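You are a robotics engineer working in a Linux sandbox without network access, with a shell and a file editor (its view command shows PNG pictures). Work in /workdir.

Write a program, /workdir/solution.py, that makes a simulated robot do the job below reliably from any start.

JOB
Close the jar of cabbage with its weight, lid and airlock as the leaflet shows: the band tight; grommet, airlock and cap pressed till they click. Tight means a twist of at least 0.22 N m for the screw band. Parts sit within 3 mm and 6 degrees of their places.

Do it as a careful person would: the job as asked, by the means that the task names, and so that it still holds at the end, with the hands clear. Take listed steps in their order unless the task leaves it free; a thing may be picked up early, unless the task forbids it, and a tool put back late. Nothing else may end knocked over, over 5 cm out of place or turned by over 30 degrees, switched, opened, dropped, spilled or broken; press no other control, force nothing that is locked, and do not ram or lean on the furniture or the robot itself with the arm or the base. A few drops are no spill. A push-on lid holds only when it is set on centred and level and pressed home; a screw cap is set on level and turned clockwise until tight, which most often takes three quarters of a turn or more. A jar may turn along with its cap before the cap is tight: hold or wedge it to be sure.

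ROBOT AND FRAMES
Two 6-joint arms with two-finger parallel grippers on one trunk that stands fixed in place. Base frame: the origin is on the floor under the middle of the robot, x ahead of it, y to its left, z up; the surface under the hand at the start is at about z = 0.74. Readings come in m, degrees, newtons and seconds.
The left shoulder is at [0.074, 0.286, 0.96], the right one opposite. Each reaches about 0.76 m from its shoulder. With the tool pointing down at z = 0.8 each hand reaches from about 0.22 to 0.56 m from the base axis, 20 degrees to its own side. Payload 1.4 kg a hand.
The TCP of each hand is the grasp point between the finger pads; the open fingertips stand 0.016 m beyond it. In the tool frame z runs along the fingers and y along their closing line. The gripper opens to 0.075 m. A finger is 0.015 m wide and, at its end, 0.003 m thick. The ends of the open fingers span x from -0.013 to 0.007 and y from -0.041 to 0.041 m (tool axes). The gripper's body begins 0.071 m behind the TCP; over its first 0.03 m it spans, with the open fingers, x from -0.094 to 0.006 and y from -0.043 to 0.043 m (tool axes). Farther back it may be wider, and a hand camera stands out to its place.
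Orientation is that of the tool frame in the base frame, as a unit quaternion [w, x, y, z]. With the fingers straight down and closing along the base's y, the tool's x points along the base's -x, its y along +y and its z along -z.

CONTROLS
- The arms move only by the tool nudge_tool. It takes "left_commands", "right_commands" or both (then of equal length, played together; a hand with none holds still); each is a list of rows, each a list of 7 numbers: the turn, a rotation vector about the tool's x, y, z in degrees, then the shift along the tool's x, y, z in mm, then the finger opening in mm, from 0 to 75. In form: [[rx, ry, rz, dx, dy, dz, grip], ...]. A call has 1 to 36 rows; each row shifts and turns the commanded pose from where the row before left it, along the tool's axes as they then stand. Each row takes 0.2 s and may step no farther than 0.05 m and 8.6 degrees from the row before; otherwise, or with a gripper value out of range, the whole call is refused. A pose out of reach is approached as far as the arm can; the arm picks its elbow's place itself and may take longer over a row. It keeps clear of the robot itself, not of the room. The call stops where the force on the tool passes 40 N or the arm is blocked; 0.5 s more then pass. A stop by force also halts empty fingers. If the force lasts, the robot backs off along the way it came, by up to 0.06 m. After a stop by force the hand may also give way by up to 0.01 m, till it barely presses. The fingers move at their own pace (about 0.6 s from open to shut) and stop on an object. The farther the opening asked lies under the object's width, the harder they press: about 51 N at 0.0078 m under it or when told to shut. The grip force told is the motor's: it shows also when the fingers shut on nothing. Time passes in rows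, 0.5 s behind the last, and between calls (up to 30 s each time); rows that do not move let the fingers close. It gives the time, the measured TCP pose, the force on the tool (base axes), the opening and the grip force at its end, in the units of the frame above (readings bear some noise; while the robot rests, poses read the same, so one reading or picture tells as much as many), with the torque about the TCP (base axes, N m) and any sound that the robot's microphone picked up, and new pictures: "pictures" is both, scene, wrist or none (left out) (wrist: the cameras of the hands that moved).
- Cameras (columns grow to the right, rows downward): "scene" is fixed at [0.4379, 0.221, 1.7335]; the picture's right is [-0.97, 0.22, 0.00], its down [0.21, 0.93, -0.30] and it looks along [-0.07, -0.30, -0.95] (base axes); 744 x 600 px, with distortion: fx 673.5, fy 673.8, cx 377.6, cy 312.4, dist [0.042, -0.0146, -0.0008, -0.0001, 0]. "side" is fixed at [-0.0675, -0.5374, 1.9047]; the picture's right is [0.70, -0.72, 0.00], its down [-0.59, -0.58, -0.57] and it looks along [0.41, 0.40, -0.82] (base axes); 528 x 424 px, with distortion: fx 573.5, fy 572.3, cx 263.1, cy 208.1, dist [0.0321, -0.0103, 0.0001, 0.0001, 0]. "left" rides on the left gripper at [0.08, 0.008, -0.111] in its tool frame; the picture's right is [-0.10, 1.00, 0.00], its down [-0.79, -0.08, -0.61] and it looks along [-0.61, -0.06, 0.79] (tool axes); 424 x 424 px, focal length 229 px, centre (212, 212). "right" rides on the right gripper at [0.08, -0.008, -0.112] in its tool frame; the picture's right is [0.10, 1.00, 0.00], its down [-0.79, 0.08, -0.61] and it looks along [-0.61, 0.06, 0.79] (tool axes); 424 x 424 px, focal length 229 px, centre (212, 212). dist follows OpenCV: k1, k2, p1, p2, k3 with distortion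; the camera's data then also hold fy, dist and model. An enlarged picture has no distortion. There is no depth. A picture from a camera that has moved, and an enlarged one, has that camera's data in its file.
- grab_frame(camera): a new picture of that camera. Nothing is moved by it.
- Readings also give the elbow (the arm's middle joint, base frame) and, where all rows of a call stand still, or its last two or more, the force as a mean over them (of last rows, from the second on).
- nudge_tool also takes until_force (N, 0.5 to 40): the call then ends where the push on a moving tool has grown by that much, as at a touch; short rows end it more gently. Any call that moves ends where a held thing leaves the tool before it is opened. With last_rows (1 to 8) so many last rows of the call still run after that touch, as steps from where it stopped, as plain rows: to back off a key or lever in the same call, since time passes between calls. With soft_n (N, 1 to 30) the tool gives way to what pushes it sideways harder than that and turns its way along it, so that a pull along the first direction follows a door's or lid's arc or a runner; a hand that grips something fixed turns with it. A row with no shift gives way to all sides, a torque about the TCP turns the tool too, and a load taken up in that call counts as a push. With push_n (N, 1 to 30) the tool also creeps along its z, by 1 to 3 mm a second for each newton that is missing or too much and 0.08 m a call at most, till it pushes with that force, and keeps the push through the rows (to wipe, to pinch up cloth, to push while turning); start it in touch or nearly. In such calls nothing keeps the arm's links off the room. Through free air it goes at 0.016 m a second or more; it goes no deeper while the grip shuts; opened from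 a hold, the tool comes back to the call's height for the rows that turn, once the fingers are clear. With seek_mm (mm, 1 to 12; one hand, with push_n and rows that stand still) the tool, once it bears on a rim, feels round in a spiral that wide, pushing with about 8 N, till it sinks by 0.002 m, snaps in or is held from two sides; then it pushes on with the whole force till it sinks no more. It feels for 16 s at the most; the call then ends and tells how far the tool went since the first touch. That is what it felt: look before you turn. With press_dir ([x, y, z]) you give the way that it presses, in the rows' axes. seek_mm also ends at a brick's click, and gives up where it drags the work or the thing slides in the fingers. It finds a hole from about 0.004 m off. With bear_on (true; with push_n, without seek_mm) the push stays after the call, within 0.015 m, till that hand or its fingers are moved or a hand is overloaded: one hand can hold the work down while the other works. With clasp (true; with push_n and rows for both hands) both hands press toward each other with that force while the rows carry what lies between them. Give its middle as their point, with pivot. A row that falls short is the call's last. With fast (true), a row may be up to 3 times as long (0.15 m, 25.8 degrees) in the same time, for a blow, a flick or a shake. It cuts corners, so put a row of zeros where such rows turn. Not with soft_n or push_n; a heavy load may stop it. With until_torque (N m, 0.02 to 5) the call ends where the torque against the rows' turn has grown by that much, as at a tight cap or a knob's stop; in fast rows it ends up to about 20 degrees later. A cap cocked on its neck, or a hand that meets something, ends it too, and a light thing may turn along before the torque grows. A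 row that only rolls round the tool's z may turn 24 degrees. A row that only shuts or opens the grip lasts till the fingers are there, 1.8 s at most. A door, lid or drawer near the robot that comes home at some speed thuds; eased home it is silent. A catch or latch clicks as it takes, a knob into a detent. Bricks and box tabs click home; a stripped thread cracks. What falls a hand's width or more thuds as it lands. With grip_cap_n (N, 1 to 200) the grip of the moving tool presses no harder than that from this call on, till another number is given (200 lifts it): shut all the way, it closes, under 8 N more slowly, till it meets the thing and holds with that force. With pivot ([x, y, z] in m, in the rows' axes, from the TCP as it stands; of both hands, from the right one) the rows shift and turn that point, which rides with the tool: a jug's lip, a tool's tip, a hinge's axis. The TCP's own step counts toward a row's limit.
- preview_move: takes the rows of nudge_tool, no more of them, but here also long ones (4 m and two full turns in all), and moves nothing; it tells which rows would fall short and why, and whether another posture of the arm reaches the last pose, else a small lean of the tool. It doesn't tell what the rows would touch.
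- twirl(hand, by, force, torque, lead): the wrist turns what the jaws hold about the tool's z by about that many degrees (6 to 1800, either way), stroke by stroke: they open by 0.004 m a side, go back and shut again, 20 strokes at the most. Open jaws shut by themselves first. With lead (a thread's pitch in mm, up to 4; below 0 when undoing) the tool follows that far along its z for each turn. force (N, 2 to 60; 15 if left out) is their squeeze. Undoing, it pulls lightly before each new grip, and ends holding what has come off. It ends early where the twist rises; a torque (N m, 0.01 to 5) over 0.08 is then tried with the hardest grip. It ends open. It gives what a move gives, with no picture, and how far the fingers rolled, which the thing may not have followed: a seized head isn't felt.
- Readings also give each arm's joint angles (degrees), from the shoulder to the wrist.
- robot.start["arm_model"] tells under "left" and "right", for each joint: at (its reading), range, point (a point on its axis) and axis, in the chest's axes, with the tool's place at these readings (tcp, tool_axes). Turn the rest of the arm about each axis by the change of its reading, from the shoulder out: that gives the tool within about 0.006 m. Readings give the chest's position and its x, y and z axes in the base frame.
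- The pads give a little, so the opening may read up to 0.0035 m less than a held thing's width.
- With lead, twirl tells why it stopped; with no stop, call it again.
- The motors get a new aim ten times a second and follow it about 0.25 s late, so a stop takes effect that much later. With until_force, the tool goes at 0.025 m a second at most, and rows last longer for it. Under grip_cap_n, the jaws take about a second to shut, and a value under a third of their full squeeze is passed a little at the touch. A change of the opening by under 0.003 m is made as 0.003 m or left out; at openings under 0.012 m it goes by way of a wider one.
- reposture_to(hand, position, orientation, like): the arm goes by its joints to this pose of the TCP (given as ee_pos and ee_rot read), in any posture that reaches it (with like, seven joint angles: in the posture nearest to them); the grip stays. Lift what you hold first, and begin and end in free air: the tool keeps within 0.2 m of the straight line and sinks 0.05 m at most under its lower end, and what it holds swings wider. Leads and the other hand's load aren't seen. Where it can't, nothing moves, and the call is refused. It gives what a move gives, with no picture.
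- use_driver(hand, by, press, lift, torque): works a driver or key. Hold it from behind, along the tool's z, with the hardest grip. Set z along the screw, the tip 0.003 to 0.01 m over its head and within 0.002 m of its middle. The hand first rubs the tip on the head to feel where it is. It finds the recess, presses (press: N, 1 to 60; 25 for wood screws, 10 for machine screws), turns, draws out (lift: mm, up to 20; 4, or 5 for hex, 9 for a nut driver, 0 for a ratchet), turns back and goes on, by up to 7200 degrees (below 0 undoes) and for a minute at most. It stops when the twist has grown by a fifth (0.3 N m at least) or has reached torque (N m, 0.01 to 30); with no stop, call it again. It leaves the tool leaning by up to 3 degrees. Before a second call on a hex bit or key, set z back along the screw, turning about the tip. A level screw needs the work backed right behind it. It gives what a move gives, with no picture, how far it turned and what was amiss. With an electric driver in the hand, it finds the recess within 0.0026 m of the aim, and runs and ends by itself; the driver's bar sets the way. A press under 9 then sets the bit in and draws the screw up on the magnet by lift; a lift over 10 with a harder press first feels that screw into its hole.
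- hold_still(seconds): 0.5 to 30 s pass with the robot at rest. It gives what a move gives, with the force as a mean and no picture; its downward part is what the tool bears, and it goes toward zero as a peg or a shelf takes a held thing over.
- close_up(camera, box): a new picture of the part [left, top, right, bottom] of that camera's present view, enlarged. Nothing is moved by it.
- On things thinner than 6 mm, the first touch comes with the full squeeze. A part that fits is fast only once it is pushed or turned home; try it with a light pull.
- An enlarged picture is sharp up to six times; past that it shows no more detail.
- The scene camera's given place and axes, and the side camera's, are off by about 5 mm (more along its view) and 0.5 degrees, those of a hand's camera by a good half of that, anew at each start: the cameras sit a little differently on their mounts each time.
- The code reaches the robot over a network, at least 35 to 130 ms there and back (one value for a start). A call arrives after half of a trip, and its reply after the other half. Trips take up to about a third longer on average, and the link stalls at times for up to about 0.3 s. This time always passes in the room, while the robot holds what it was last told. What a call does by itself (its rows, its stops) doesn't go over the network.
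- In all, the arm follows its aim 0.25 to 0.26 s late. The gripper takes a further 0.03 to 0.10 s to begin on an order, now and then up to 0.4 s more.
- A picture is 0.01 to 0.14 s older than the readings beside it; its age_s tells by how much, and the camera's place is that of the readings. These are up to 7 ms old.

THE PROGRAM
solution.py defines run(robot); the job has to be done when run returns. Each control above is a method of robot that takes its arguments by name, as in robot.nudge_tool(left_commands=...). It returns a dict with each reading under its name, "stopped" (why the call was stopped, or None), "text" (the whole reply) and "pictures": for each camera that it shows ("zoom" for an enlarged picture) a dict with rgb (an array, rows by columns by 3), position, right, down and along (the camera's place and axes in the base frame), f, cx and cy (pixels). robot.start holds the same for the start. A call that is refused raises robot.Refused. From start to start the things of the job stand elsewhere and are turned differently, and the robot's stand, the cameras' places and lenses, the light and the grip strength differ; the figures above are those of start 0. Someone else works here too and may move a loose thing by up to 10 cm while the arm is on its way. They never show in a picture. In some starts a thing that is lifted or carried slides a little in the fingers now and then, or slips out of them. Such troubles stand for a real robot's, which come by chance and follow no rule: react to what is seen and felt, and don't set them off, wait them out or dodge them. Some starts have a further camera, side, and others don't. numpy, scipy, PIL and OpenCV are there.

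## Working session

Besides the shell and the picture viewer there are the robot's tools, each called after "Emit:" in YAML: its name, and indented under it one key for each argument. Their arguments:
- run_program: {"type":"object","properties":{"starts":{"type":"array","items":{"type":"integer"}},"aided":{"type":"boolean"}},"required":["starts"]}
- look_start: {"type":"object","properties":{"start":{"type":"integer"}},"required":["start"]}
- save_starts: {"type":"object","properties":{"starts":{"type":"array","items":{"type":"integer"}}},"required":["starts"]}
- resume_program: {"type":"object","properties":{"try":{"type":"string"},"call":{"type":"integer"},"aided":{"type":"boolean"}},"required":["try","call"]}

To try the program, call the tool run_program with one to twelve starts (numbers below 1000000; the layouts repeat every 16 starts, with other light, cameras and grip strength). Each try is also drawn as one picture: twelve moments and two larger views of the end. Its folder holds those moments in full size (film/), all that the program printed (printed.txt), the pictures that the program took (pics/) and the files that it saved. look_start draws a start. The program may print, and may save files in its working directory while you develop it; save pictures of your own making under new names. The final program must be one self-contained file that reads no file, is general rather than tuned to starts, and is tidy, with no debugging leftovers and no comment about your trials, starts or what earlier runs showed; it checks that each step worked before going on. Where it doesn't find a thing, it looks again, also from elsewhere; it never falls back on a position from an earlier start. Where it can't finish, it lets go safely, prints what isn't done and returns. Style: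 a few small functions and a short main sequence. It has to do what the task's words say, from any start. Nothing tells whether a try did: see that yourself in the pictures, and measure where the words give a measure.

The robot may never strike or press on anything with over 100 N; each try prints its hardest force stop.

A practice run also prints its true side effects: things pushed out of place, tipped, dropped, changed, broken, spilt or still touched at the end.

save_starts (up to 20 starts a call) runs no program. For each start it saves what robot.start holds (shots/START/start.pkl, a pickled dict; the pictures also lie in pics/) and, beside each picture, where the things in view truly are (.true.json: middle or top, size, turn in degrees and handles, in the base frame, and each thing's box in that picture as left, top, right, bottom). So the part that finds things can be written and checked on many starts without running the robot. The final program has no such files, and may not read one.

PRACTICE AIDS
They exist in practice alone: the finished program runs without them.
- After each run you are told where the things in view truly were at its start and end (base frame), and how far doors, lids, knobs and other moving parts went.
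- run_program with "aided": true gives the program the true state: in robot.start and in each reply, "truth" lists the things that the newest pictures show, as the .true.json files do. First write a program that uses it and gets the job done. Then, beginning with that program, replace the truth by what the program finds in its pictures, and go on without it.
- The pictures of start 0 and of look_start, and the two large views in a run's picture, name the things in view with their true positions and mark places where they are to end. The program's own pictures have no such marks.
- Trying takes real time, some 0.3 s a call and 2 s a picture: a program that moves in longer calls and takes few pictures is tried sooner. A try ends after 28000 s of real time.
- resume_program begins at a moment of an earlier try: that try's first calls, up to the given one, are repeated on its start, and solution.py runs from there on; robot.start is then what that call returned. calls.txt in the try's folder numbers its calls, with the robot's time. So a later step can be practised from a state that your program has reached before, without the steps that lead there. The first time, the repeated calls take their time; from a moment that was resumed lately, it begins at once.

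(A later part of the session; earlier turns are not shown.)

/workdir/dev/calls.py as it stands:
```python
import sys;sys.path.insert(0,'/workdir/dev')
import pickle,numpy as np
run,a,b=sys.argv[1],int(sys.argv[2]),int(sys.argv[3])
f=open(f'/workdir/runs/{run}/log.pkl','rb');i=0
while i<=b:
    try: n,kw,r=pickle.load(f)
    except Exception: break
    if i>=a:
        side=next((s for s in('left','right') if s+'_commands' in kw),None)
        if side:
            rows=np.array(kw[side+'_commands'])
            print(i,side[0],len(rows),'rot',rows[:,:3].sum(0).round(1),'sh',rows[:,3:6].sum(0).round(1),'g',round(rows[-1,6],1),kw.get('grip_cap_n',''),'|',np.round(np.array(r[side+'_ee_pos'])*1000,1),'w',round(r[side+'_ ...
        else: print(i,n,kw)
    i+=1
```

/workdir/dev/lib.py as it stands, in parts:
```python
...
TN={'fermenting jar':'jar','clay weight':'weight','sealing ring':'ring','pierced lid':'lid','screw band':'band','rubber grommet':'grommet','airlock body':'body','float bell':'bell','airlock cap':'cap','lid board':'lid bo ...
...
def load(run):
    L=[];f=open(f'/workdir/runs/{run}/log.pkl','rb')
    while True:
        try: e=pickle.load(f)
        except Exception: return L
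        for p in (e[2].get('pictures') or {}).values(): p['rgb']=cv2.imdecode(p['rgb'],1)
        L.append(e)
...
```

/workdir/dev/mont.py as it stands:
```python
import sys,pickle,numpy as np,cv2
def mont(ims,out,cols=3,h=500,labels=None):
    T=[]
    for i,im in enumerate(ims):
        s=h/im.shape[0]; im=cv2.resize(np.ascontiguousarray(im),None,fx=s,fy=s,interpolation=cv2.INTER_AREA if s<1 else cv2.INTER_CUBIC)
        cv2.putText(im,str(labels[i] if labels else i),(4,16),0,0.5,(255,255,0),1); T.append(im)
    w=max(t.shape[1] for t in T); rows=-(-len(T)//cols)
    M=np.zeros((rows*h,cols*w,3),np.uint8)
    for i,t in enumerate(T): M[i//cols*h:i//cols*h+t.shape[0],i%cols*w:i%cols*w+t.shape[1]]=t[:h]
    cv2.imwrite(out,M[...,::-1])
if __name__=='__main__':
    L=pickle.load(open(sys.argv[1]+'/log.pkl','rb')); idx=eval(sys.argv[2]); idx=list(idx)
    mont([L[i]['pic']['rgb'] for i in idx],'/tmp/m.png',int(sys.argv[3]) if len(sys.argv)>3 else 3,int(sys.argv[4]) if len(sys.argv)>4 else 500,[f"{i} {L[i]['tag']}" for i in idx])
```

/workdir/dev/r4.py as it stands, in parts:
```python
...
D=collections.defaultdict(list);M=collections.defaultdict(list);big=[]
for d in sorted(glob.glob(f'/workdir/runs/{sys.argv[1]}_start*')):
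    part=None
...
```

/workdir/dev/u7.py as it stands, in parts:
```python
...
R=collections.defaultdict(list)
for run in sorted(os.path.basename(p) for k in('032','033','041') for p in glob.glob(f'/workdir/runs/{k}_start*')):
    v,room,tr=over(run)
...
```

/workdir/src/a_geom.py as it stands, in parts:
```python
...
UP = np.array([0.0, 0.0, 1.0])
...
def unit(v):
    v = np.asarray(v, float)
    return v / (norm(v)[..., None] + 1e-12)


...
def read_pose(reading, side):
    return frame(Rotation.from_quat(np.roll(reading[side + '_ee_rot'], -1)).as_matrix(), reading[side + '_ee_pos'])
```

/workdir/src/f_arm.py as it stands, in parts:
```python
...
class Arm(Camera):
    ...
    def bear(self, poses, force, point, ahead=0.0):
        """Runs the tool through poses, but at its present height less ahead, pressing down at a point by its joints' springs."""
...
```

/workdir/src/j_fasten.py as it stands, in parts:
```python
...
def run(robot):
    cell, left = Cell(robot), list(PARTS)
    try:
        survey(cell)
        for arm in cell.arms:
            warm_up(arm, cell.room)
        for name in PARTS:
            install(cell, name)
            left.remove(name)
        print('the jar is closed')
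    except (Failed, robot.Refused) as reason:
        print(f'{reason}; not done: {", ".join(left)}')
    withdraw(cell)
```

```bash
cd /workdir; python3 dev/calls.py 047_start122 791 803 | cut -c1-190; grep -E '^(79[0-9]|80[0-3]) ' runs/047_start122/bear.txt | cut -c1-120; python3 - <<'E'
exec(open('/workdir/dev/lib.py').read())
L=load('047_start122')
for n in range(798,806):
    t={TN[x['name']]:x for x in L[n][2].get('truth') or [] if x['name'] in TN}
    print(n,[(k,t[k]['centre'],t[k]['tilt']) for k in('grommet','body','bell') if k in t])
mont([L[n][2]['pictures']['zoom']['rgb'] for n in(789,790,804,805)],'/tmp/m.png',4,400,['789','790','804','805'])
E
```

```text
791 l 1 rot [-0.4 -0.1  0.3] sh [2.  1.  2.8] g 17.0  | [ 494.3   37.5 1019. ] w 21.1 13.5 [1.4, -0.3, 0.4]  
792 l 1 rot [-0.1 -0.1  0.1] sh [1.9 0.1 3.4] g 17.0  | [ 494.4   37.1 1014.7] w 21.1 13.7 [2.0, -0.7, 0.6]  
793 l 1 rot [-0. -0.  0.] sh [2.5 0.  3.5] g 17.0  | [ 494.7   37.4 1009.6] w 21.1 13.4 [1.1, -1.6, 1.4]  
794 l 1 rot [-0. -0.  0.] sh [ 3.  -0.1  4.2] g 17.0  | [ 495.7   36.2 1003.9] w 21.1 14.0 [3.0, -1.9, 1.7]  
795 l 1 rot [-0.  0.  0.] sh [ 3.5 -0.   4.5] g 17.0  | [ 495.9   36.2 1001.4] w 21.1 13.9 [1.0, -0.8, 1.2]  
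796 l 1 rot [-0.  0.  0.] sh [1.4 0.1 1.8] g 17.0  | [ 496.    36.2 1001.1] w 21.1 14.0 [1.2, -2.0, 2.1]  
797 l 1 rot [-0.1  1.3  0.1] sh [6.2 0.1 2.7] g 17.0  | [ 495.6   36.  1000.9] w 21.1 13.7 [1.7, -0.9, 2.7]  
798 l 1 rot [-0.1  1.3  0.1] sh [6.1 0.2 2.7] g 17.0  | [ 495.3   36.9 1000.1] w 21.1 13.2 [-3.2, 1.0, 0.4]  
799 l 1 rot [-0.   1.3  0.1] sh [5.9 0.1 2.8] g 17.0  | [494.8  36.3 999.8] w 21.1 13.7 [-0.3, -0.4, 2.1]  
800 l 1 rot [-0.1  1.3  0.1] sh [5.9 0.2 2.8] g 17.0  | [492.6  37.8 997.9] w 21.1 13.5 [0.4, -0.6, 1.9]  
801 l 3 rot [ 0.5 -4.7 -0.4] sh [-21.2  -0.9 -12.6] g 17.0  | [493.   37.8 998.6] w 21.1 13.3 [0.0, -0.3, 0.8]  
802 l 1 rot [ 0. -0.  0.] sh [ 0. -0. -0.] g 36.0  | [493.2  38.4 999.3] w 22.1 0.0 [0.3, -0.8, 1.8]  
803 l 8 rot [ 0.  0. -0.] sh [  0.6  -0.1 -60.1] g 36.0  | [ 461.6   55.9 1037.9] w 22.3 0.0 [-0.3, 0.9, -1.3]  pop
791 lower 0 True [-1.1  0.2 20.4 -0.1  0.6  0. ] [1.4, -0.3, 0.4] [0.0, 0.01, -0.01] 21.1 
792 lower 0 True [-1.1 -0.1 16.1 -0.1  0.6  0. ] [2.0, -0.7, 0.6] [0.01, 0.01, -0.03] 21.1 
793 lower 0 True [-0.9  0.2 11.  -0.1  0.7  0. ] [1.1, -1.6, 1.4] [0.02, 0.0, 0.0] 21.1 
794 lower 0 True [-0.  -0.9  5.3 -0.3  0.4 -0. ] [3.0, -1.9, 1.7] [0.02, 0.01, 0.01] 21.1 
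795 lower 0 True [ 0.1 -0.9  2.8 -0.4  0.   0.1] [1.0, -0.8, 1.2] [-0.02, 0.01, 0.03] 21.1 
796 lower 0 True [ 0.2 -0.9  2.5 -0.6 -0.   0. ] [1.2, -2.0, 2.1] [0.01, 0.02, 0.03] 21.1 
797 lower 1 True [-0.2 -1.   2.3 -0.6 -0.3  0. ] [1.7, -0.9, 2.7] [0.0, 0.0, 0.02] 21.1 
798 lower 2 True [-0.5 -0.1  1.5 -0.6 -0.1  0. ] [-3.2, 1.0, 0.4] [-0.04, -0.05, -0.02] 21.1 
799 lower 3 True [-1.  -0.7  1.2 -0.4 -0.1 -0.1] [-0.3, -0.4, 2.1] [-0.01, 0.01, 0.01] 21.1 
800 lower 4 True [-3.2  0.8 -0.7 -0.1  0.5 -0.1] [0.4, -0.6, 1.9] [0.02, -0.01, 0.0] 21.1 
798 [('grommet', [0.493, 0.034, 0.918], 0), ('body', [0.493, 0.034, 0.949], 0), ('bell', [0.493, 0.034, 0.983], 3)]
799 [('grommet', [0.493, 0.034, 0.918], 0), ('body', [0.493, 0.034, 0.949], 0), ('bell', [0.492, 0.034, 0.983], 3)]
800 [('grommet', [0.493, 0.034, 0.918], 0), ('body', [0.493, 0.034, 0.949], 0), ('bell', [0.49, 0.035, 0.981], 2)]
801 [('grommet', [0.493, 0.034, 0.918], 0), ('body', [0.493, 0.034, 0.949], 0), ('bell', [0.49, 0.035, 0.981], 2)]
802 [('grommet', [0.493, 0.035, 0.918], 0), ('body', [0.493, 0.035, 0.949], 0), ('bell', [0.492, 0.036, 0.955], 4)]
803 [('grommet', [0.466, 0.05, 0.956], 4), ('body', [0.464, 0.051, 0.988], 4), ('bell', [0.462, 0.053, 0.994], 6)]
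804 [('grommet', [0.466, 0.05, 0.956], 4), ('body', [0.464, 0.051, 0.988], 4), ('bell', [0.462, 0.053, 0.994], 8)]
805 [('grommet', [0.466, 0.049, 0.956], 4), ('body', [0.464, 0.051, 0.988], 4), ('bell', [0.462, 0.053, 0.994], 6)]
```

View /tmp/m.png

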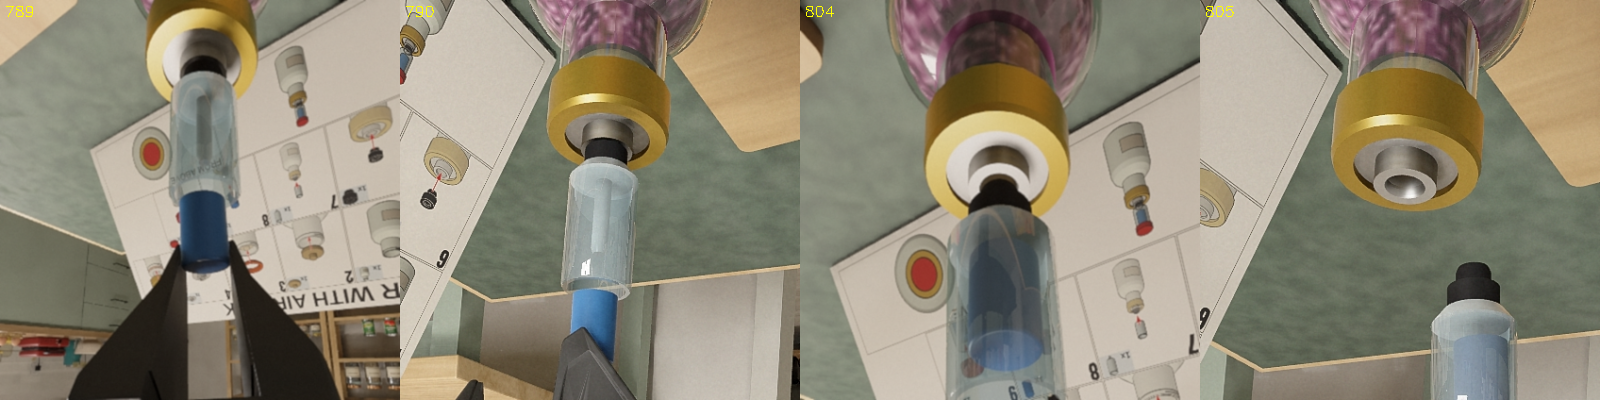

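```bash
cd /workdir; python3 dev/calls.py 047_start115 728 755 | cut -c1-150 | awk 'NR%2==1||NR>22'; python3 - <<'E'
exec(open('/workdir/dev/lib.py').read())
L=load('047_start115');last=None
for n in list(range(725,760))+list(range(1160,1195))+list(range(1225,1245))+list(range(1290,1312)):
    t={TN[x['name']]:x for x in L[n][2].get('truth') or [] if x['name'] in TN}
    if 'grommet' not in t or 'body' not in t: continue
    s=[(round(t[k]['centre'][2]*1000),t[k]['tilt']) for k in('lid','grommet','body') if k in t]
    if s!=last or L[n][2].get('heard'): print(n,s,L[n][2].get('heard') or '',L[n][2].get('right_force'),end=' | ')
    last=s
E
```

```text
728 r 1 rot [ 0.6  0.6 -0.3] sh [ 2.2 -1.1  3. ] g 0.0  | [417.1 -63.3 994. ] w 0.0 15.6 [-1.5, 0.5, 7.7]  
730 r 1 rot [ 0.6  0.4 -0.3] sh [ 2.1 -1.   2.3] g 0.0  | [417.1 -63.2 993.7] w 0.0 16.3 [-0.9, 0.1, 7.9]  
732 r 1 rot [0.4 0.3 0. ] sh [ 1.7 -0.8  2.2] g 0.0  | [417.  -63.2 993.5] w 0.0 16.1 [-1.2, 0.8, 10.1]  
734 r 1 rot [ 0.4  0.3 -0.1] sh [ 1.6 -0.8  2.1] g 0.0  | [416.7 -63.1 993.1] w 0.0 16.3 [-2.1, 0.5, 12.0]  
736 r 1 rot [ 0.2  0.3 -0.1] sh [ 1.3 -0.5  1.2] g 0.0  | [416.9 -63.2 993.1] w 0.0 16.3 [-0.5, 1.8, 14.2]  
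738 r 1 rot [ 0.2  0.3 -0.1] sh [ 1.4 -0.5  1.4] g 0.0  | [416.2 -63.3 992.5] w 0.0 16.8 [-2.7, 1.0, 13.3]  
740 r 1 rot [ 0.2  0.3 -0.1] sh [ 1.3 -0.5  1.2] g 0.0  | [416.4 -63.1 992.4] w 0.0 16.0 [-1.4, 1.0, 15.0]  
742 r 1 rot [ 0.2  0.3 -0.1] sh [ 1.2 -0.5  1.2] g 0.0  | [415.9 -63.1 991.9] w 0.0 16.4 [-2.8, 0.0, 14.7]  
744 r 1 rot [-0.6 -1.   0.4] sh [ 1.3  1.2 -4.7] g 0.0  | [415.2 -62.4 991.8] w 0.0 16.2 [-0.7, 0.7, 14.3]  
746 r 1 rot [ 0.   0.2 -0.1] sh [ 1.4  0.2 -0.5] g 0.0  | [415.  -61.9 992. ] w 0.0 15.8 [-1.7, -0.7, 14.7]  
748 r 1 rot [ 0.1  0.  -0.1] sh [ 0.2 -0.6 -0.5] g 0.0  | [414.5 -61.9 991.8] w 0.0 16.2 [-0.9, -0.2, 13.3]  
750 r 1 rot [ 0.1  0.  -0.1] sh [ 0.4 -0.2 -0.4] g 0.0  | [413.5 -61.1 991.9] w 0.0 16.8 [-0.6, -0.8, 13.2]  
751 r 1 rot [-0.4 -1.6  1.1] sh [-6.7  1.5  2.4] g 0.0  | [416.  -62.6 992.1] w 0.0 16.2 [-0.8, 1.7, 14.6]  
752 r 6 rot [-1.4 -1.6  0.9] sh [-21.3   2.  -33.7] g 0.0  | [406.8 -65.5 989.1] w 0.0 15.9 [1.5, 0.4, 0.3]  
753 r 36 rot [16.1 -3.  46.4] sh [-267.2 -601.3   24.8] g 0.0  | [ 105.2 -558.5 1088.2] w 0.0 16.5 [0.7, -0.9, 0.5]  pop
754 r 1 rot [ 0. -0.  0.] sh [ 0. -0.  0.] g 0.0  | [ 105.1 -558.5 1088.1] w 0.0 16.4 [0.6, -0.1, 0.9]  
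755 close_up {'camera': 'scene', 'box': [300, 251, 501, 452]}
725 [(909, 0), (918, 0), (949, 0)]  [0.6, 1.8, 5.1] | 753 [(909, 0), (919, 0), (951, 0)] pop [0.7, -0.9, 0.5] | 1171 [(909, 0), (919, 1), (951, 1)]  [1.7, 2.0, 3.1] | 1172 [(909, 0), (919, 0), (951, 0)]  [-1.1, 0.0, -0.5] | 1173 [(909, 0), (919, 0), (950, 0)]  [0.1, -0.8, 2.1] | 1177 [(909, 0), (919, 2), (950, 2)]  [0.2, -0.6, 9.5] | 1178 [(909, 0), (917, 0), (949, 0)] snap [0.5, 0.4, 13.9] | 1191 [(909, 0), (918, 1), (949, 1)]  [0.0, -0.5, 2.0] | 1192 [(909, 0), (917, 0), (949, 0)]  [-1.6, -0.5, -0.1] | 1242 [(909, 0), (918, 2), (950, 2)]  [-1.3, -1.0, 0.7] | 1243 [(909, 0), (917, 0), (949, 0)]  [-2.2, -1.0, -1.1] | 1305 [(909, 0), (919, 5), (951, 5)]  [-0.5, -1.0, 3.2] | 1308 [(909, 0), (919, 0), (951, 0)]  [-3.7, -1.9, -2.0] | 1310 [(909, 0), (919, 2), (951, 2)]  [-0.7, -0.4, 1.6] | 1311 [(909, 0), (919, 0), (951, 0)]  [0.8, -0.5, 2.4] | 
```

```bash
cd /workdir; grep -E 'snap|pop' runs/047_start115/out.txt | tr '\n' ' '; python3 - <<'E'
exec(open('/workdir/dev/lib.py').read())
import re
L=load('047_start115');last=None
for n in (1178,1305): print(n,[l for l in re.split(r'[\n;]',L[n][2]['text']) if 'hear' in l or 'sound' in l or 'snap' in l or 'pop' in l],L[n][2].get('heard'))
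for n in range(1179,len(L)):
    t={TN[x['name']]:x for x in L[n][2].get('truth') or [] if x['name'] in TN}
    if 'grommet' not in t or 'body' not in t: continue
    s=t['body']['centre'][2]>.9502
    if s!=last: print(n,s,t['body']['tilt'],L[n][2].get('right_force'),(L[n][2].get('stopped') or '')[:20],end=' | ')
    last=s
E
grep -E '^(129[0-9]|130[0-9]) ' runs/047_start115/bear.txt | tail -8| cut -c1-130; grep -h -E 'snap|pop' runs/0[34]*/out.txt | sed 's/.*\] *//' | sort | uniq -c
```

```text
  [517]  snap   [613]  snap   [753]  pop   [1178]  snap 1178 ['heard: snap'] snap
1305 [] None
1179 False 0 [0.4, -0.1, 13.5]  | 1305 True 5 [-0.5, -1.0, 3.2] stopped in row 2 (ri | 1348 False 2 [-1.7, -1.1, 5.0]  | 1362 True 4 [0.5, -0.1, 3.1] stopped in row 2 (ri | 1398 False 2 [2.9, -0.1, 6.4]  | 1414 True 3 [-1.0, 0.8, 3.3] stopped in row 1 (ri | 1415 False 4 [-0.8, 1.6, 3.3]  | 1416 True 1 [-1.7, -0.9, -1.3]  | 1454 False 0 [0.8, 0.5, 1.1]  | 1521 True 4 [0.1, 0.9, 2.7] stopped in row 2 (ri | 1560 False 0 [0.0, 0.0, 2.5]  | 1579 True 1 [-2.1, -0.6, -1.5]  | 1614 False 1 [-1.0, -0.5, 4.9]  | 1687 True 0 [-2.1, -1.3, -1.6]  | 1733 False 1 [1.3, 0.6, 2.4]  | 1749 True 5 [-1.1, 0.6, 2.7] stopped in row 2 (ri | 1298 press_home 20 True [-2.8  0.  -4.4 -0.2  0.5  0.2] [0.3, 0.4, 21.1] [-0.04, -0.05, 0.0] 9.6 
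1299 press_home 22 True [-3.  -0.8 -5.5 -0.4  0.7  0.1] [-0.8, -0.3, 23.1] [-0.02, -0.06, 0.03] 9.6 
1300 press_home 24 True [-3.3 -1.1 -7.1 -0.5  0.8  0.3] [-1.4, 0.0, 24.9] [-0.04, -0.03, -0.04] 9.6 
1301 press_home 26 True [ -3.5  -0.4 -10.4  -0.7   1.1   0.3] [0.2, 0.1, 27.1] [-0.04, -0.03, 0.0] 9.6 
1302 press_home 28 True [ -3.5  -1.  -10.9  -0.5   0.8   0.3] [-0.7, -0.7, 29.4] [-0.03, -0.05, 0.0] 9.6 
1303 press_home 30 True [ -3.7  -1.5 -11.5  -0.4   0.7   0.2] [-2.4, -1.0, 30.0] [-0.08, -0.08, -0.01] 9.6 
1304 press_home 32 True [ -3.8  -1.4 -11.8  -0.5   0.8   0.3] [-2.0, -1.2, 33.0] [-0.05, -0.11, -0.05] 9.6 
1305 press_home 34 False [ 6.4  0.8  2.4  0.5 -3.  -0.2] [-0.5, -1.0, 3.2] [-0.03, -0.02, 0.0] 9.6 
      7 pop
    108 snap
      1 snap, snap
```

```bash
cd /workdir; python3 - <<'E'
import glob,re
for d in sorted(glob.glob('runs/041_start*')+glob.glob('runs/047_start*')):
    t=open(d+'/out.txt').read()
    if '===== bell' not in t: continue
    s=t[t.index('===== bell'):];s=s[:s.index('===== cap')] if '===== cap' in s else s
    o=[]
    for l in s.split('\n'):
        m=re.search(r'\[(\d+)\] INSPECT bell \[(.*?)\]',l)
        if m: v=m[2].split();o.append(f'{v[0]}/{v[2]}')
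        m=re.search(r'pressing (\w)\w+ lean (\d+)',l)
        if m: o.append(m[1]+m[2])
    F=[float(re.findall(r'\[([^\]]*)\]',l)[1].split(',')[2]) for l in open(d+'/bear.txt') if 'draw_along' in l]
    print(d[-3:],*o,'| maxF',max(F,default=0),len(F))
E
grep draw_along runs/047_start113/bear.txt | head -24 | cut -c1-95
```

```text
102 1.9/0.8 | maxF 0 0
103 1.4/2.7 | maxF 0 0
105 2.9/3.3 r32 2./0.2 | maxF 13.0 20
106 1.6/0.8 | maxF 0 0
107 2.2/2.3 l32 0.6/0.5 | maxF 4.4 12
109 1.7/0.6 | maxF 0 0
110 2.3/3.5 r32 2.8/1.7 r32 3./0.9 r32 2.1/0.8 | maxF 5.5 60
t97 2.4/0.9 r32 2.5/2.5 r32 2./0.3 | maxF 5.5 37
t98 1.6/0.8 | maxF 0 0
111 1.9/0.8 | maxF 0 0
112 2.2/0.9 | maxF 0 0
113 2.2/2.5 r32 1.2/0.2 | maxF 4.4 8
114 2.2/5.5 r32 0.7/0.4 | maxF 3.8 14
115 2.2/2.3 r32 2.4/3.1 l32 2.6/2.2 l32 2.6/0.9 l32 2.5/0.6 l32 2./0.4 | maxF 16.0 71
116 2.7/0.8 r32 1.1/0.7 | maxF 5.8 27
117 0.5/0.7 | maxF 0 0
118 2.4/2.9 r32 1.9/0.5 | maxF 5.1 19
119 1.5/1.2 | maxF 0 0
120 2.2/6.4 r32 2.2/0.3 | maxF 4.7 8
121 2.4/0.3 r32 0.3/1. | maxF 4.4 13
122 1.5/0.9 1.8/1.1 1.7/1.3 1.8/1.1 1.7/0.5 1.8/0.7 1.6/1.3 | maxF 0 0
1427 draw_along 0.5 True [-1.1 -1.   0.6 -0.2  0.4 -0.3] [-2.3, -1.1, -1.5] [-0.02, -0.02, 0.05
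1428 draw_along 3.5 True [-3.3 -2.2 -0.9 -0.2  0.3 -0.1] [0.2, 0.0, 3.9] [0.01, 0.02, -0.03] 0.
1429 draw_along 3.5 True [-3.1 -2.  -1.  -0.3  0.4 -0.2] [-1.4, -1.2, 4.4] [0.02, -0.01, 0.02] 
1430 draw_along 3.5 True [-2.9 -1.4 -1.5 -0.2  0.4 -0.1] [-3.2, -2.5, 3.2] [0.01, 0.01, 0.01] 0
1431 draw_along 3.5 True [-2.3 -1.3 -1.3 -0.3  0.3 -0.2] [-1.7, -0.9, 2.9] [-0.02, 0.04, 0.03] 
1432 draw_along 3.5 True [-1.6 -0.8 -1.3 -0.3  0.4 -0.2] [-2.4, -1.6, 2.7] [0.02, 0.03, 0.02] 0
1433 draw_along 3.5 True [-0.4 -0.3 -1.3 -0.2  0.3 -0.2] [-3.1, -1.7, 3.8] [0.0, 0.01, 0.0] 0.0
1434 draw_along 3 True [-0.7 -0.   0.  -0.1 -0.  -0. ] [-2.6, -0.5, 2.8] [0.01, 0.0, -0.02] 0.0
```

```bash
cd /workdir; cat > dev/b3.py <<'E'
exec(open('/workdir/dev/lib.py').read())
import re
for d in sorted(glob.glob(f'/workdir/runs/{sys.argv[1]}_start*')):
    t=open(d+'/out.txt').read()
    if 'jar is closed' not in t: continue
    n0=int(re.search(r'===== cap (\d+)',t)[1]);f=open(d+'/log.pkl','rb');i=0;S=[];V=[]
    snap=max(int(x) for x in re.findall(r'\[(\d+)\]  snap',t))
    while True:
        try: e=pickle.load(f)
        except Exception: break
        tr={TN[x['name']]:x for x in e[2].get('truth') or [] if x['name'] in TN}
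        if i>=n0-2 and 'bell' in tr and 'body' in tr: S.append((i,*(np.subtract(tr['bell']['centre'],tr['body']['centre'])[:2]*1000),tr['bell']['tilt']))
        i+=1
    S=np.array(S);seg=lambda a,b:S[(S[:,0]>=a)&(S[:,0]<b),1:].mean(0).round(1)
    print(d[-3:],'before',seg(0,n0+25),'pre-press',seg(snap-22,snap-12),'press',seg(snap-3,snap),'after',seg(snap+1,9999),'last',S[-1,1:].round())
E
python3 dev/b3.py 047
```

```text
111 before [ 0. -2.  0.] pre-press [ 0. -2.  0.] press [ 0. -2.  0.] after [ 0. -2.  0.] last [ 0. -2.  0.]
112 before [-2. -2.  0.] pre-press [-2. -2.  0.] press [-2. -2.  0.] after [-2. -2.  0.] last [-2. -2.  0.]
113 before [-1. -2.  0.] pre-press [-1. -2.  0.] press [-1. -2.  0.] after [-0.9 -2.9  0.2] last [-1. -3.  0.]
114 before [-1.  1.  0.] pre-press [-1.  1.  0.] press [-1.  1.  0.] after [-1.  1.  0.] last [-1.  1.  0.]
116 before [1. 1. 0.] pre-press [1. 0. 0.] press [1. 1. 0.] after [1.  0.1 0. ] last [1. 0. 0.]
117 before [ 0. -1.  0.] pre-press [ 0. -1.  0.] press [ 0. -1.  0.] after [ 0. -1.  0.] last [ 0. -1.  0.]
118 before [-1. -2.  0.] pre-press [-1. -2.  0.] press [-1. -2.  0.] after [-1. -2.  0.] last [-1. -2.  0.]
119 before [0. 2. 0.] pre-press [0. 2. 0.] press [0. 2. 0.] after [0. 2. 0.] last [0. 2. 0.]
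120 before [ 2. -1.  0.] pre-press [ 2. -1.  0.] press [ 2. -1.  0.] after [ 2. -1.  0.] last [ 2. -1.  0.]
121 before [ 0. -1.  0.] pre-press [ 0. -1.  0.] press [-0.7 -1.   0. ] after [ 0. -1.  0.] last [ 0. -1.  0.]
```

```bash
cd /workdir; python3 - <<'E'
import glob,re,numpy as np
A=[]
for d in sorted(glob.glob('runs/041_start*')+glob.glob('runs/047_start*')+glob.glob('runs/033_start*')):
    L=open(d+'/out.txt').read().split('\n');body=None;seen=0
    for a,b in zip(L,L[1:]):
        m=re.search(r'measure (\w+) .* at \[(.*?)\] t\d+ TRUE \[(.*?)\]',a)
        if not m: continue
        e,t=(np.array(m[k].split(),float) for k in(2,3))
        if m[1]=='body': body=e,t
        if m[1]=='bell' and 'INSPECT bell' in b and abs(t[2]-199)<4 and seen<3: seen+=1;A.append(np.r_[(e-body[0])[:2],(t-body[1])[:2],e[:2],t[:2]]);
        if d.endswith('7_start113') and m[1]=='bell' and 'INSPECT' in b: print(a[:140],body)
A=np.array(A);e,t=A[:,:2].ravel(),A[:,2:4].ravel()
print(len(A),'true~est slope',e@t/(e@e),'rms',np.std(t-e),np.abs(t-e).max())
E
```

```text
  [1385]   measure bell [0.69, 0.63] moved [-1.8 -1.3  0.1  2.4 -0.7] at [ -1.1  -1.8 199.3] t2 TRUE [ -2.  -3. 199.] t0 (array([ 5.000e-01, -1.000e-01,  1.722e+02]), array([  1.,   0., 172.]))
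  [1444]   measure bell [0.68, 0.7] moved [-0.7 -1.   0.2 -0.   0.2] at [ -0.   -1.5 199.4] t0 TRUE [  0.  -2. 199.] t0 (array([ 5.000e-01, -1.000e-01,  1.722e+02]), array([  1.,   0., 172.]))
44 true~est slope 0.9935555893844826 rms 0.6891715217299945 2.1
```

```bash
cd /workdir; cat > dev/b4.py <<'E'
exec(open('/workdir/dev/lib.py').read())
import re
for d in sorted(sum([glob.glob(f'/workdir/runs/{k}_start*') for k in sys.argv[1:]],[])):
    t=open(d+'/out.txt').read()
    if 'INSPECT bell' not in t: continue
    s=t[t.index('===== bell'):t.index('INSPECT bell')+200]
    try: n=int(re.findall(r'\[(\d+)\] lowered',s)[-1]);pl=re.findall(r'plan (\w+) lean (\S+)',s)[-1]
    except: continue
    ms=re.findall(r'\[(\d+)\]   measure (bell|body) .* at \[(.*?)\] t(\d+)',s);body=np.array([m for m in ms if m[1]=='body'][-1][2].split(),float)
    land=np.array(next(m for m in ms if m[1]=='bell' and int(m[0])>n)[2].split(),float)-body
    f=open(d+'/log.pkl','rb')
    for i in range(n+2):
        e=pickle.load(f)
        tr={TN[x['name']]:x for x in e[2].get('truth') or [] if x['name'] in TN}
        if i==n: R=read_pose(e[2],pl[0])[:3,:3];pre=np.subtract(tr['bell']['centre'],tr['body']['centre'])*1000;tl=tr['bell']['tilt']
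    y=unit(R[:,1]*[1,1,0]);x=np.cross(y,UP);x*=np.sign(x@R[:,2]);M=np.array([x,y])
    print(d[-3:],pl[0][0],pl[1],'pre',(M@pre).round(1),'z',pre[2].round(),'t',tl,'land',(M@land).round(1),'left',re.findall(r'lowered, left (\S+) (\[.*\])',s)[-1][1])
E
python3 dev/b4.py 041 047
```

```text
102 r 66 pre [0.4 0.9] z 36.0 t 3 land [1.5 1.2] left [ 0.3  0.5  2.1  0.2 -0.2 -0.1]
103 r 72 pre [-0.2  1.4] z 37.0 t 5 land [0.9 0.8] left [ 0.5  1.   3.3  0.   0.  -0.1]
105 r 36 pre [ 3.3 -2.4] z 33.0 t 0 land [ 2.9 -1.5] left [ 3.8  1.3  0.1  0.   0.  -0.2]
106 l 36 pre [ 0.5 -0.9] z 34.0 t 2 land [ 1.3 -1.2] left [ 0.1 -1.1  1.3 -0.3 -0.6 -0.3]
107 l 30 pre [ 1.8 -2.4] z 32.0 t 1 land [1.1 2.2] left [ 0.9 -1.2 -0.5 -0.6  0.4  0.4]
109 r 42 pre [-1.9  0.7] z 32.0 t 0 land [-1.3  0.5] left [-0.7  0.9 -1.1 -0.2  0.3 -0.1]
110 r 72 pre [0. 0.] z 30.0 t 1 land [-0.8 -2. ] left [-0.   0.5 -0.7 -0.3  0.   0.2]
t97 r 42 pre [-0.3 -2.2] z 32.0 t 1 land [-0.9 -2.4] left [ 0.4 -0.8  0.3 -0.3  0.2 -0.1]
t98 r 24 pre [-0.9  0.4] z 31.0 t 1 land [-0.1  1.5] left [ 0.7 -0.1 -2.  -0.4  0.7  0.1]
111 r 24 pre [-0.9  0.4] z 31.0 t 1 land [-1.1 -1.5] left [-0.4 -0.3 -1.6 -0.   0.5 -0.6]
112 r 24 pre [-1.4 -0.4] z 31.0 t 2 land [-2.  -0.7] left [-0.4 -1.2 -1.7 -0.3  0.3 -0.3]
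113 r 42 pre [-3.5 -0.7] z 30.0 t 2 land [-2.1 -1. ] left [-0.7 -0.8 -3.4 -0.2  0.4 -0.1]
114 r 60 pre [-2.6 -1. ] z 30.0 t 4 land [2.2 0.9] left [-2.4 -0.8 -3.6 -0.5  1.   0.1]
115 r 24 pre [ 0.2 -1.4] z 34.0 t 1 land [ 0.9 -2.6] left [-0.1  0.1  0.8  0.3 -0.5 -0.1]
116 r 30 pre [ 1.8 -1. ] z 33.0 t 1 land [ 2.1 -2. ] left [0.4 1.4 0.2 0.1 0.2 0. ]
117 r 18 pre [-1.4 -0.2] z 32.0 t 1 land [-0.3 -0.4] left [-0.8 -0.5 -0.9 -0.3  0.4  0.3]
118 r 66 pre [-3.1 -1.8] z 31.0 t 1 land [-2.1 -1.2] left [-1.7 -1.8 -1.4 -0.3  0.3 -0.1]
119 r 72 pre [0. 0.] z 33.0 t 5 land [0.9 1.4] left [ 1.2 -1.7 -1.5 -0.5  0.3 -0. ]
120 r 36 pre [-3.1  0.8] z 28.0 t 1 land [-1.3 -1.6] left [-1.9 -1.3 -5.9 -0.3  0.8  0. ]
121 r 24 pre [0. 0.] z 31.0 t 1 land [-1.9 -0.8] left [-0.6 -0.7 -1.4 -0.6  0.8  0.2]
122 r 42 pre [ 129.8 -156.7] z 212.0 t 2 land [-1.4 -0.9] left [ -0.    0.4 -12.4  -0.7   0.8   0.3]
```

```bash
cd /workdir; sed -n '/^def grasps/,$p' src/g_plan.py
```

```text
def grasps(name):
    """The ways to hold a part; their merit grows with the length of wall that lies well within the pads."""
    shape, ways = SHAPES[name], []
    for wall in WALLS[name]:
        opening = min(wall.width + (10 if wall.width < 15 else 14), 75) * MM
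        line = np.arange(wall.low + 0.25, wall.high, 0.5)[:, None] * UP * MM - UP * shape.height / 2
        hands = [(d, hand_balls(opening)) for d in (0, 0.01, 0.02)] + [(0.05, hand_balls(0))]
        for lean, height, depth in product(np.arange(-144, 145, 6) * RAD, np.linspace(0.1, 0.9, 3 + len(line) // 40), (2, 4, 7, 12)):
            R = leaning(0.0, lean)
            G = frame(R, line[int(height * len(line))] + R @ [-np.clip(6 * lean, -2, 3), wall.offset, depth - 16] * MM)
            x, _, z = carry(np.linalg.inv(G), line).T / MM
            cover = 0.5 * np.clip(np.min([7.5 - x, 0.55 * (16 - z), 0.7 * (x - Fingers.section(z)[0]) + 1.5], 0), 0, 4).sum()
            if cover > 2.5 and all((shape.gap(carry(backed(G, d), hand[:, :3])) - hand[:, 3]).min() > MM for d, hand in hands):
                awkward = np.interp(abs(lean / RAD - 15), [0, 45, 150], [0, 0.7, 1.2]) + wall.drawback
                ways.append((G, wall.width * MM, opening, 0.5 * np.log(min(cover, 60) / 20) - awkward))
    G, width, opening, merit = map(np.array, zip(*ways))
    return Grasps(spun(G), width, opening, merit - merit.max())


def rate(arms, room, ways, T, wanted=True):
    """How well each arm can take a part at T or leave it there, by way and by spin; -inf where it can't."""
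    poses, values = T @ ways.poses, np.full((len(arms), *ways.poses.shape[:2]), -np.inf)
    for width, opening in set(zip(ways.width, ways.opening)):
        wide, shut = hand_balls(opening), hand_balls(width)
        lowest = (poses[..., 2, :] @ np.c_[wide[:, :3], np.ones(len(wide))].T - wide[:, 3]).min(-1)
        tried = np.nonzero(((ways.width == width) & wanted)[:, None] & (lowest > TABLE) & (poses[..., 2, 2] < 0.2))
        tool = poses[tried]
        stops = np.array([tool, backed(tool, 0.025), backed(tool, 0.06), shifted(tool, 0.04 * UP)])
        postures = np.array([arm.solve(stops) for arm in arms])
        free = np.array([arm.leeway(q).min(0) for arm, q in zip(arms, postures)])
        gap = np.where(free.max(0) > 2 * RAD, 3 * MM, 0)
        for stop, hand in zip([*stops, tool, tool], [wide[::5], wide[::2], wide[::2], shut[::2], shut[:40], wide]):
            alive = gap > 0.5 * MM
            gap[alive] = np.minimum(gap[alive], (room.gap(carry(stop[alive], hand[:, :3])) - hand[:, 3]).min(-1))
        for arm, q, spare in zip(arms, postures, free):
            alive = (gap > 0.5 * MM) & (spare > 2 * RAD)
            spare[alive] = np.minimum(spare[alive], 4 * arm.elbow_room(room, q[0, alive]))
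        strain = [0.5 * q[:, 4] ** 2 + 0.15 * q[:, 5] ** 2 + arm.misgiving(q) for arm, q in zip(arms, postures[:, 0])]
        values[:, tried[0], tried[1]] = np.where((gap > 0.5 * MM) & (free > 2 * RAD),
                                                 0.3 * gap / MM + 3 * np.minimum(free, 0.15) - strain, -np.inf)
    return values


def rate_seat(arms, room, ways, name):
    """As rate, for the grasps with which the hand's camera has a good view of the seat."""
    lean = np.arctan2(-ways.poses[:, 0, 2, 0], -ways.poses[:, 0, 2, 2]) / RAD
    values = rate(arms, room, ways, seat_pose(room, name, SEATS[name].release), lean > -14)
    return values - np.interp(lean, [-12, 0, 64, 100], [0.5, 0, 0, 0.7])[:, None]


def free_spots(room):
    """Places with room around them: the best on the table to either side, and the best on the lid board."""
    P = np.array([(x, y, 0) for x in np.arange(0.32, 0.53, 0.02) for y in np.arange(-0.4, 0.41, 0.02)])
    P[:, 2] = room.level(P)
    P = P[(room.level(P[:, None] + 0.04 * heading(np.arange(8) * np.pi / 4)) == P[:, 2:]).all(1)]
    free = np.min([SHAPES[name].gap(carry(np.linalg.inv(T), P + 0.02 * UP)) * (0.6 if name in ('jar', 'leaflet') else 1)
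                   for name, T in room.items() if name != 'lid board'], 0)
    score = np.minimum(free, 0.08) - 0.15 * np.abs(P[:, 0] - 0.39) - 0.08 * np.abs(np.abs(P[:, 1]) - 0.15)
    raised, left = P[:, 2] > TABLE, P[:, 1] > room['jar'][1, 3]
    zones = [zone & (free > 0.03) for zone in (raised, ~raised & left, ~raised & ~left)]
    return [P[zone][score[zone].argmax()] for zone in zones if zone.any()]


def rests(room, name, tilts=None, drop=0.0):
    """Poses in which a part can be let go: those in which it stays, or with given tilts and this far over the ground."""
    tilts = tilts or [tilt for tilt in (0, 90) if tilt in RESTS[name] and (name, tilt) != ('body', 0)]
    axes = [np.sin(tilt * RAD) * heading(az) + np.cos(tilt * RAD) * UP for tilt in tilts
            for az in np.arange(8 if tilt else 1) * np.pi / 4]
    poses = [posed(spot, axis) for spot in free_spots(room) for axis in axes]
    return [shifted(T, UP * (drop + T[2, 3] - carry(T, SHAPES[name].hull)[:, 2].min())) for T in poses]


def best_move(arms, ways, here, there, place=None):
    value = here.max(2) + there.max(2) + ways.merit
    a, w = np.unravel_index(value.argmax(), value.shape)
    return Move(value[a, w], arms[a], ways.width[w], ways.opening[w], ways.poses[w, here[a, w].argmax()], place)


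def plan(arms, room, name):
    """The first move of the best way to take a part to its seat, with up to two rests on the way; None if there is none.

    A flat part that lies upside down is let go steeply tilted, so that it tips over."""
    ways, others = grasps(name), room.without(name)
    here, seat = rate(arms, others, ways, room[name]), rate_seat(arms, others, ways, name)
    move = best_move(arms, ways, here, seat)
    if move.value < FAIR and here.max() > -np.inf:
        places = rests(others, name)
        tables = [rate(arms, others, ways, T) for T in places]
        worth = [best_move(arms, ways, table, seat).value for table in tables]
        for table, T, value in zip(tables, places, worth):
            onward = max(min(best_move(arms, ways, table, further).value, v) for further, v in zip(tables, worth))
            first = best_move(arms, ways, here, table, T)
            value = min(first.value + 0.5, max(value, onward - 0.7)) + 0.1 * first.value - 0.7 - norm((T - room[name])[:2, 3])
            move = max(move, first._replace(value=value), key=lambda m: m.value)
    for tilt, drop in ((45, 0.002), (60, 0.015), (70, 0.03)):
        if move.value == -np.inf and room[name][2, 2] < np.cos(tilt * RAD):
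            moves = [best_move(arms, ways, here, rate(arms, others, ways, T), T) for T in rests(others, name, [tilt], drop)]
            move = max([move, *moves], key=lambda m: m.value)
    return move if move.value > -np.inf else None
```

```bash
cd /workdir; python3 - <<'E'
exec(open('/workdir/dev/lib.py').read())
L=load('045_start108')
for n in range(118,126):
    t={TN[x['name']]:x for x in L[n][2].get('truth') or [] if x['name'] in TN}
    print(n+549,[(k,np.round(np.array(t[k]['centre'])*1000).astype(int).tolist(),t[k]['tilt']) for k in('grommet','body') if k in t],L[n][2].get('heard'))
L=load('047_start115')
for n in range(1174,1180):
    t={TN[x['name']]:x for x in L[n][2].get('truth') or [] if x['name'] in TN}
    print(n,[(k,round(t[k]['centre'][2]*1000),t[k]['tilt']) for k in('grommet','body','cap') if k in t],L[n][2].get('heard'),L[n][2].get('right_force'))
E
grep -l 'snap, snap' runs/*/out.txt; grep -B3 -A2 'snap, snap' runs/0[34]*/out.txt | cut -c1-120 | tail -8; grep -h pop runs/0[34]*/out.txt /dev/null | wc -l; grep pop runs/0[34]*/out.txt | cut -c1-60
```

```text
667 [('grommet', [438, -19, 918], 0), ('body', [438, -20, 950], 1)] None
668 [('grommet', [438, -19, 918], 0), ('body', [438, -20, 950], 1)] None
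669 [('grommet', [438, -19, 918], 0), ('body', [438, -20, 950], 1)] None
670 [('grommet', [438, -19, 918], 0), ('body', [438, -20, 949], 1)] snap
671 [('grommet', [438, -19, 918], 1), ('body', [437, -20, 949], 1)] pop
672 [('grommet', [438, -19, 918], 1), ('body', [437, -20, 949], 1)] None
673 [('grommet', [438, -19, 918], 0), ('body', [438, -19, 949], 0)] snap
674 [('grommet', [438, -19, 918], 0), ('body', [438, -19, 949], 0)] None
1174 [('grommet', 919, 0), ('body', 950, 0), ('cap', 986, 0)] None [0.0, -0.1, 5.3]
1175 [('grommet', 919, 0), ('body', 950, 0), ('cap', 986, 0)] None [0.4, 1.0, 7.8]
1176 [('grommet', 919, 0), ('body', 950, 0), ('cap', 985, 1)] None [0.1, 0.9, 9.2]
1177 [('grommet', 919, 2), ('body', 950, 2), ('cap', 985, 4)] None [0.2, -0.6, 9.5]
1178 [('grommet', 917, 0), ('body', 949, 0), ('cap', 983, 0)] snap [0.5, 0.4, 13.9]
1179 [('grommet', 917, 0), ('body', 949, 0), ('cap', 983, 0)] None [0.4, -0.1, 13.5]
runs/032_start68/out.txt
runs/032_start68/out.txt-  [853] register right 0.72 [ 1.61  1.73 -3.  ]
runs/032_start68/out.txt-  [864] register right 0.7 [-0.76  1.01  1.64]
runs/032_start68/out.txt-  [876] register right 0.73 [-0.57  0.61  0.19]
runs/032_start68/out.txt:  [896]  snap, snap
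runs/032_start68/out.txt-===== bell 898 cpu 104
runs/032_start68/out.txt-  [903] jar 0.52 [-0.36 -0.16] [0.478, -0.076, 0.821] -21.0 0
7
runs/032_start65/out.txt:  [981]  pop
runs/032_start68/out.txt:  [756]  pop
runs/032_start72/out.txt:  [1011]  pop
runs/041_start107/out.txt:  [823]  pop
runs/045_start108/out.txt:  [671]  pop
runs/047_start115/out.txt:  [753]  pop
runs/047_start122/out.txt:  [803]  pop
```

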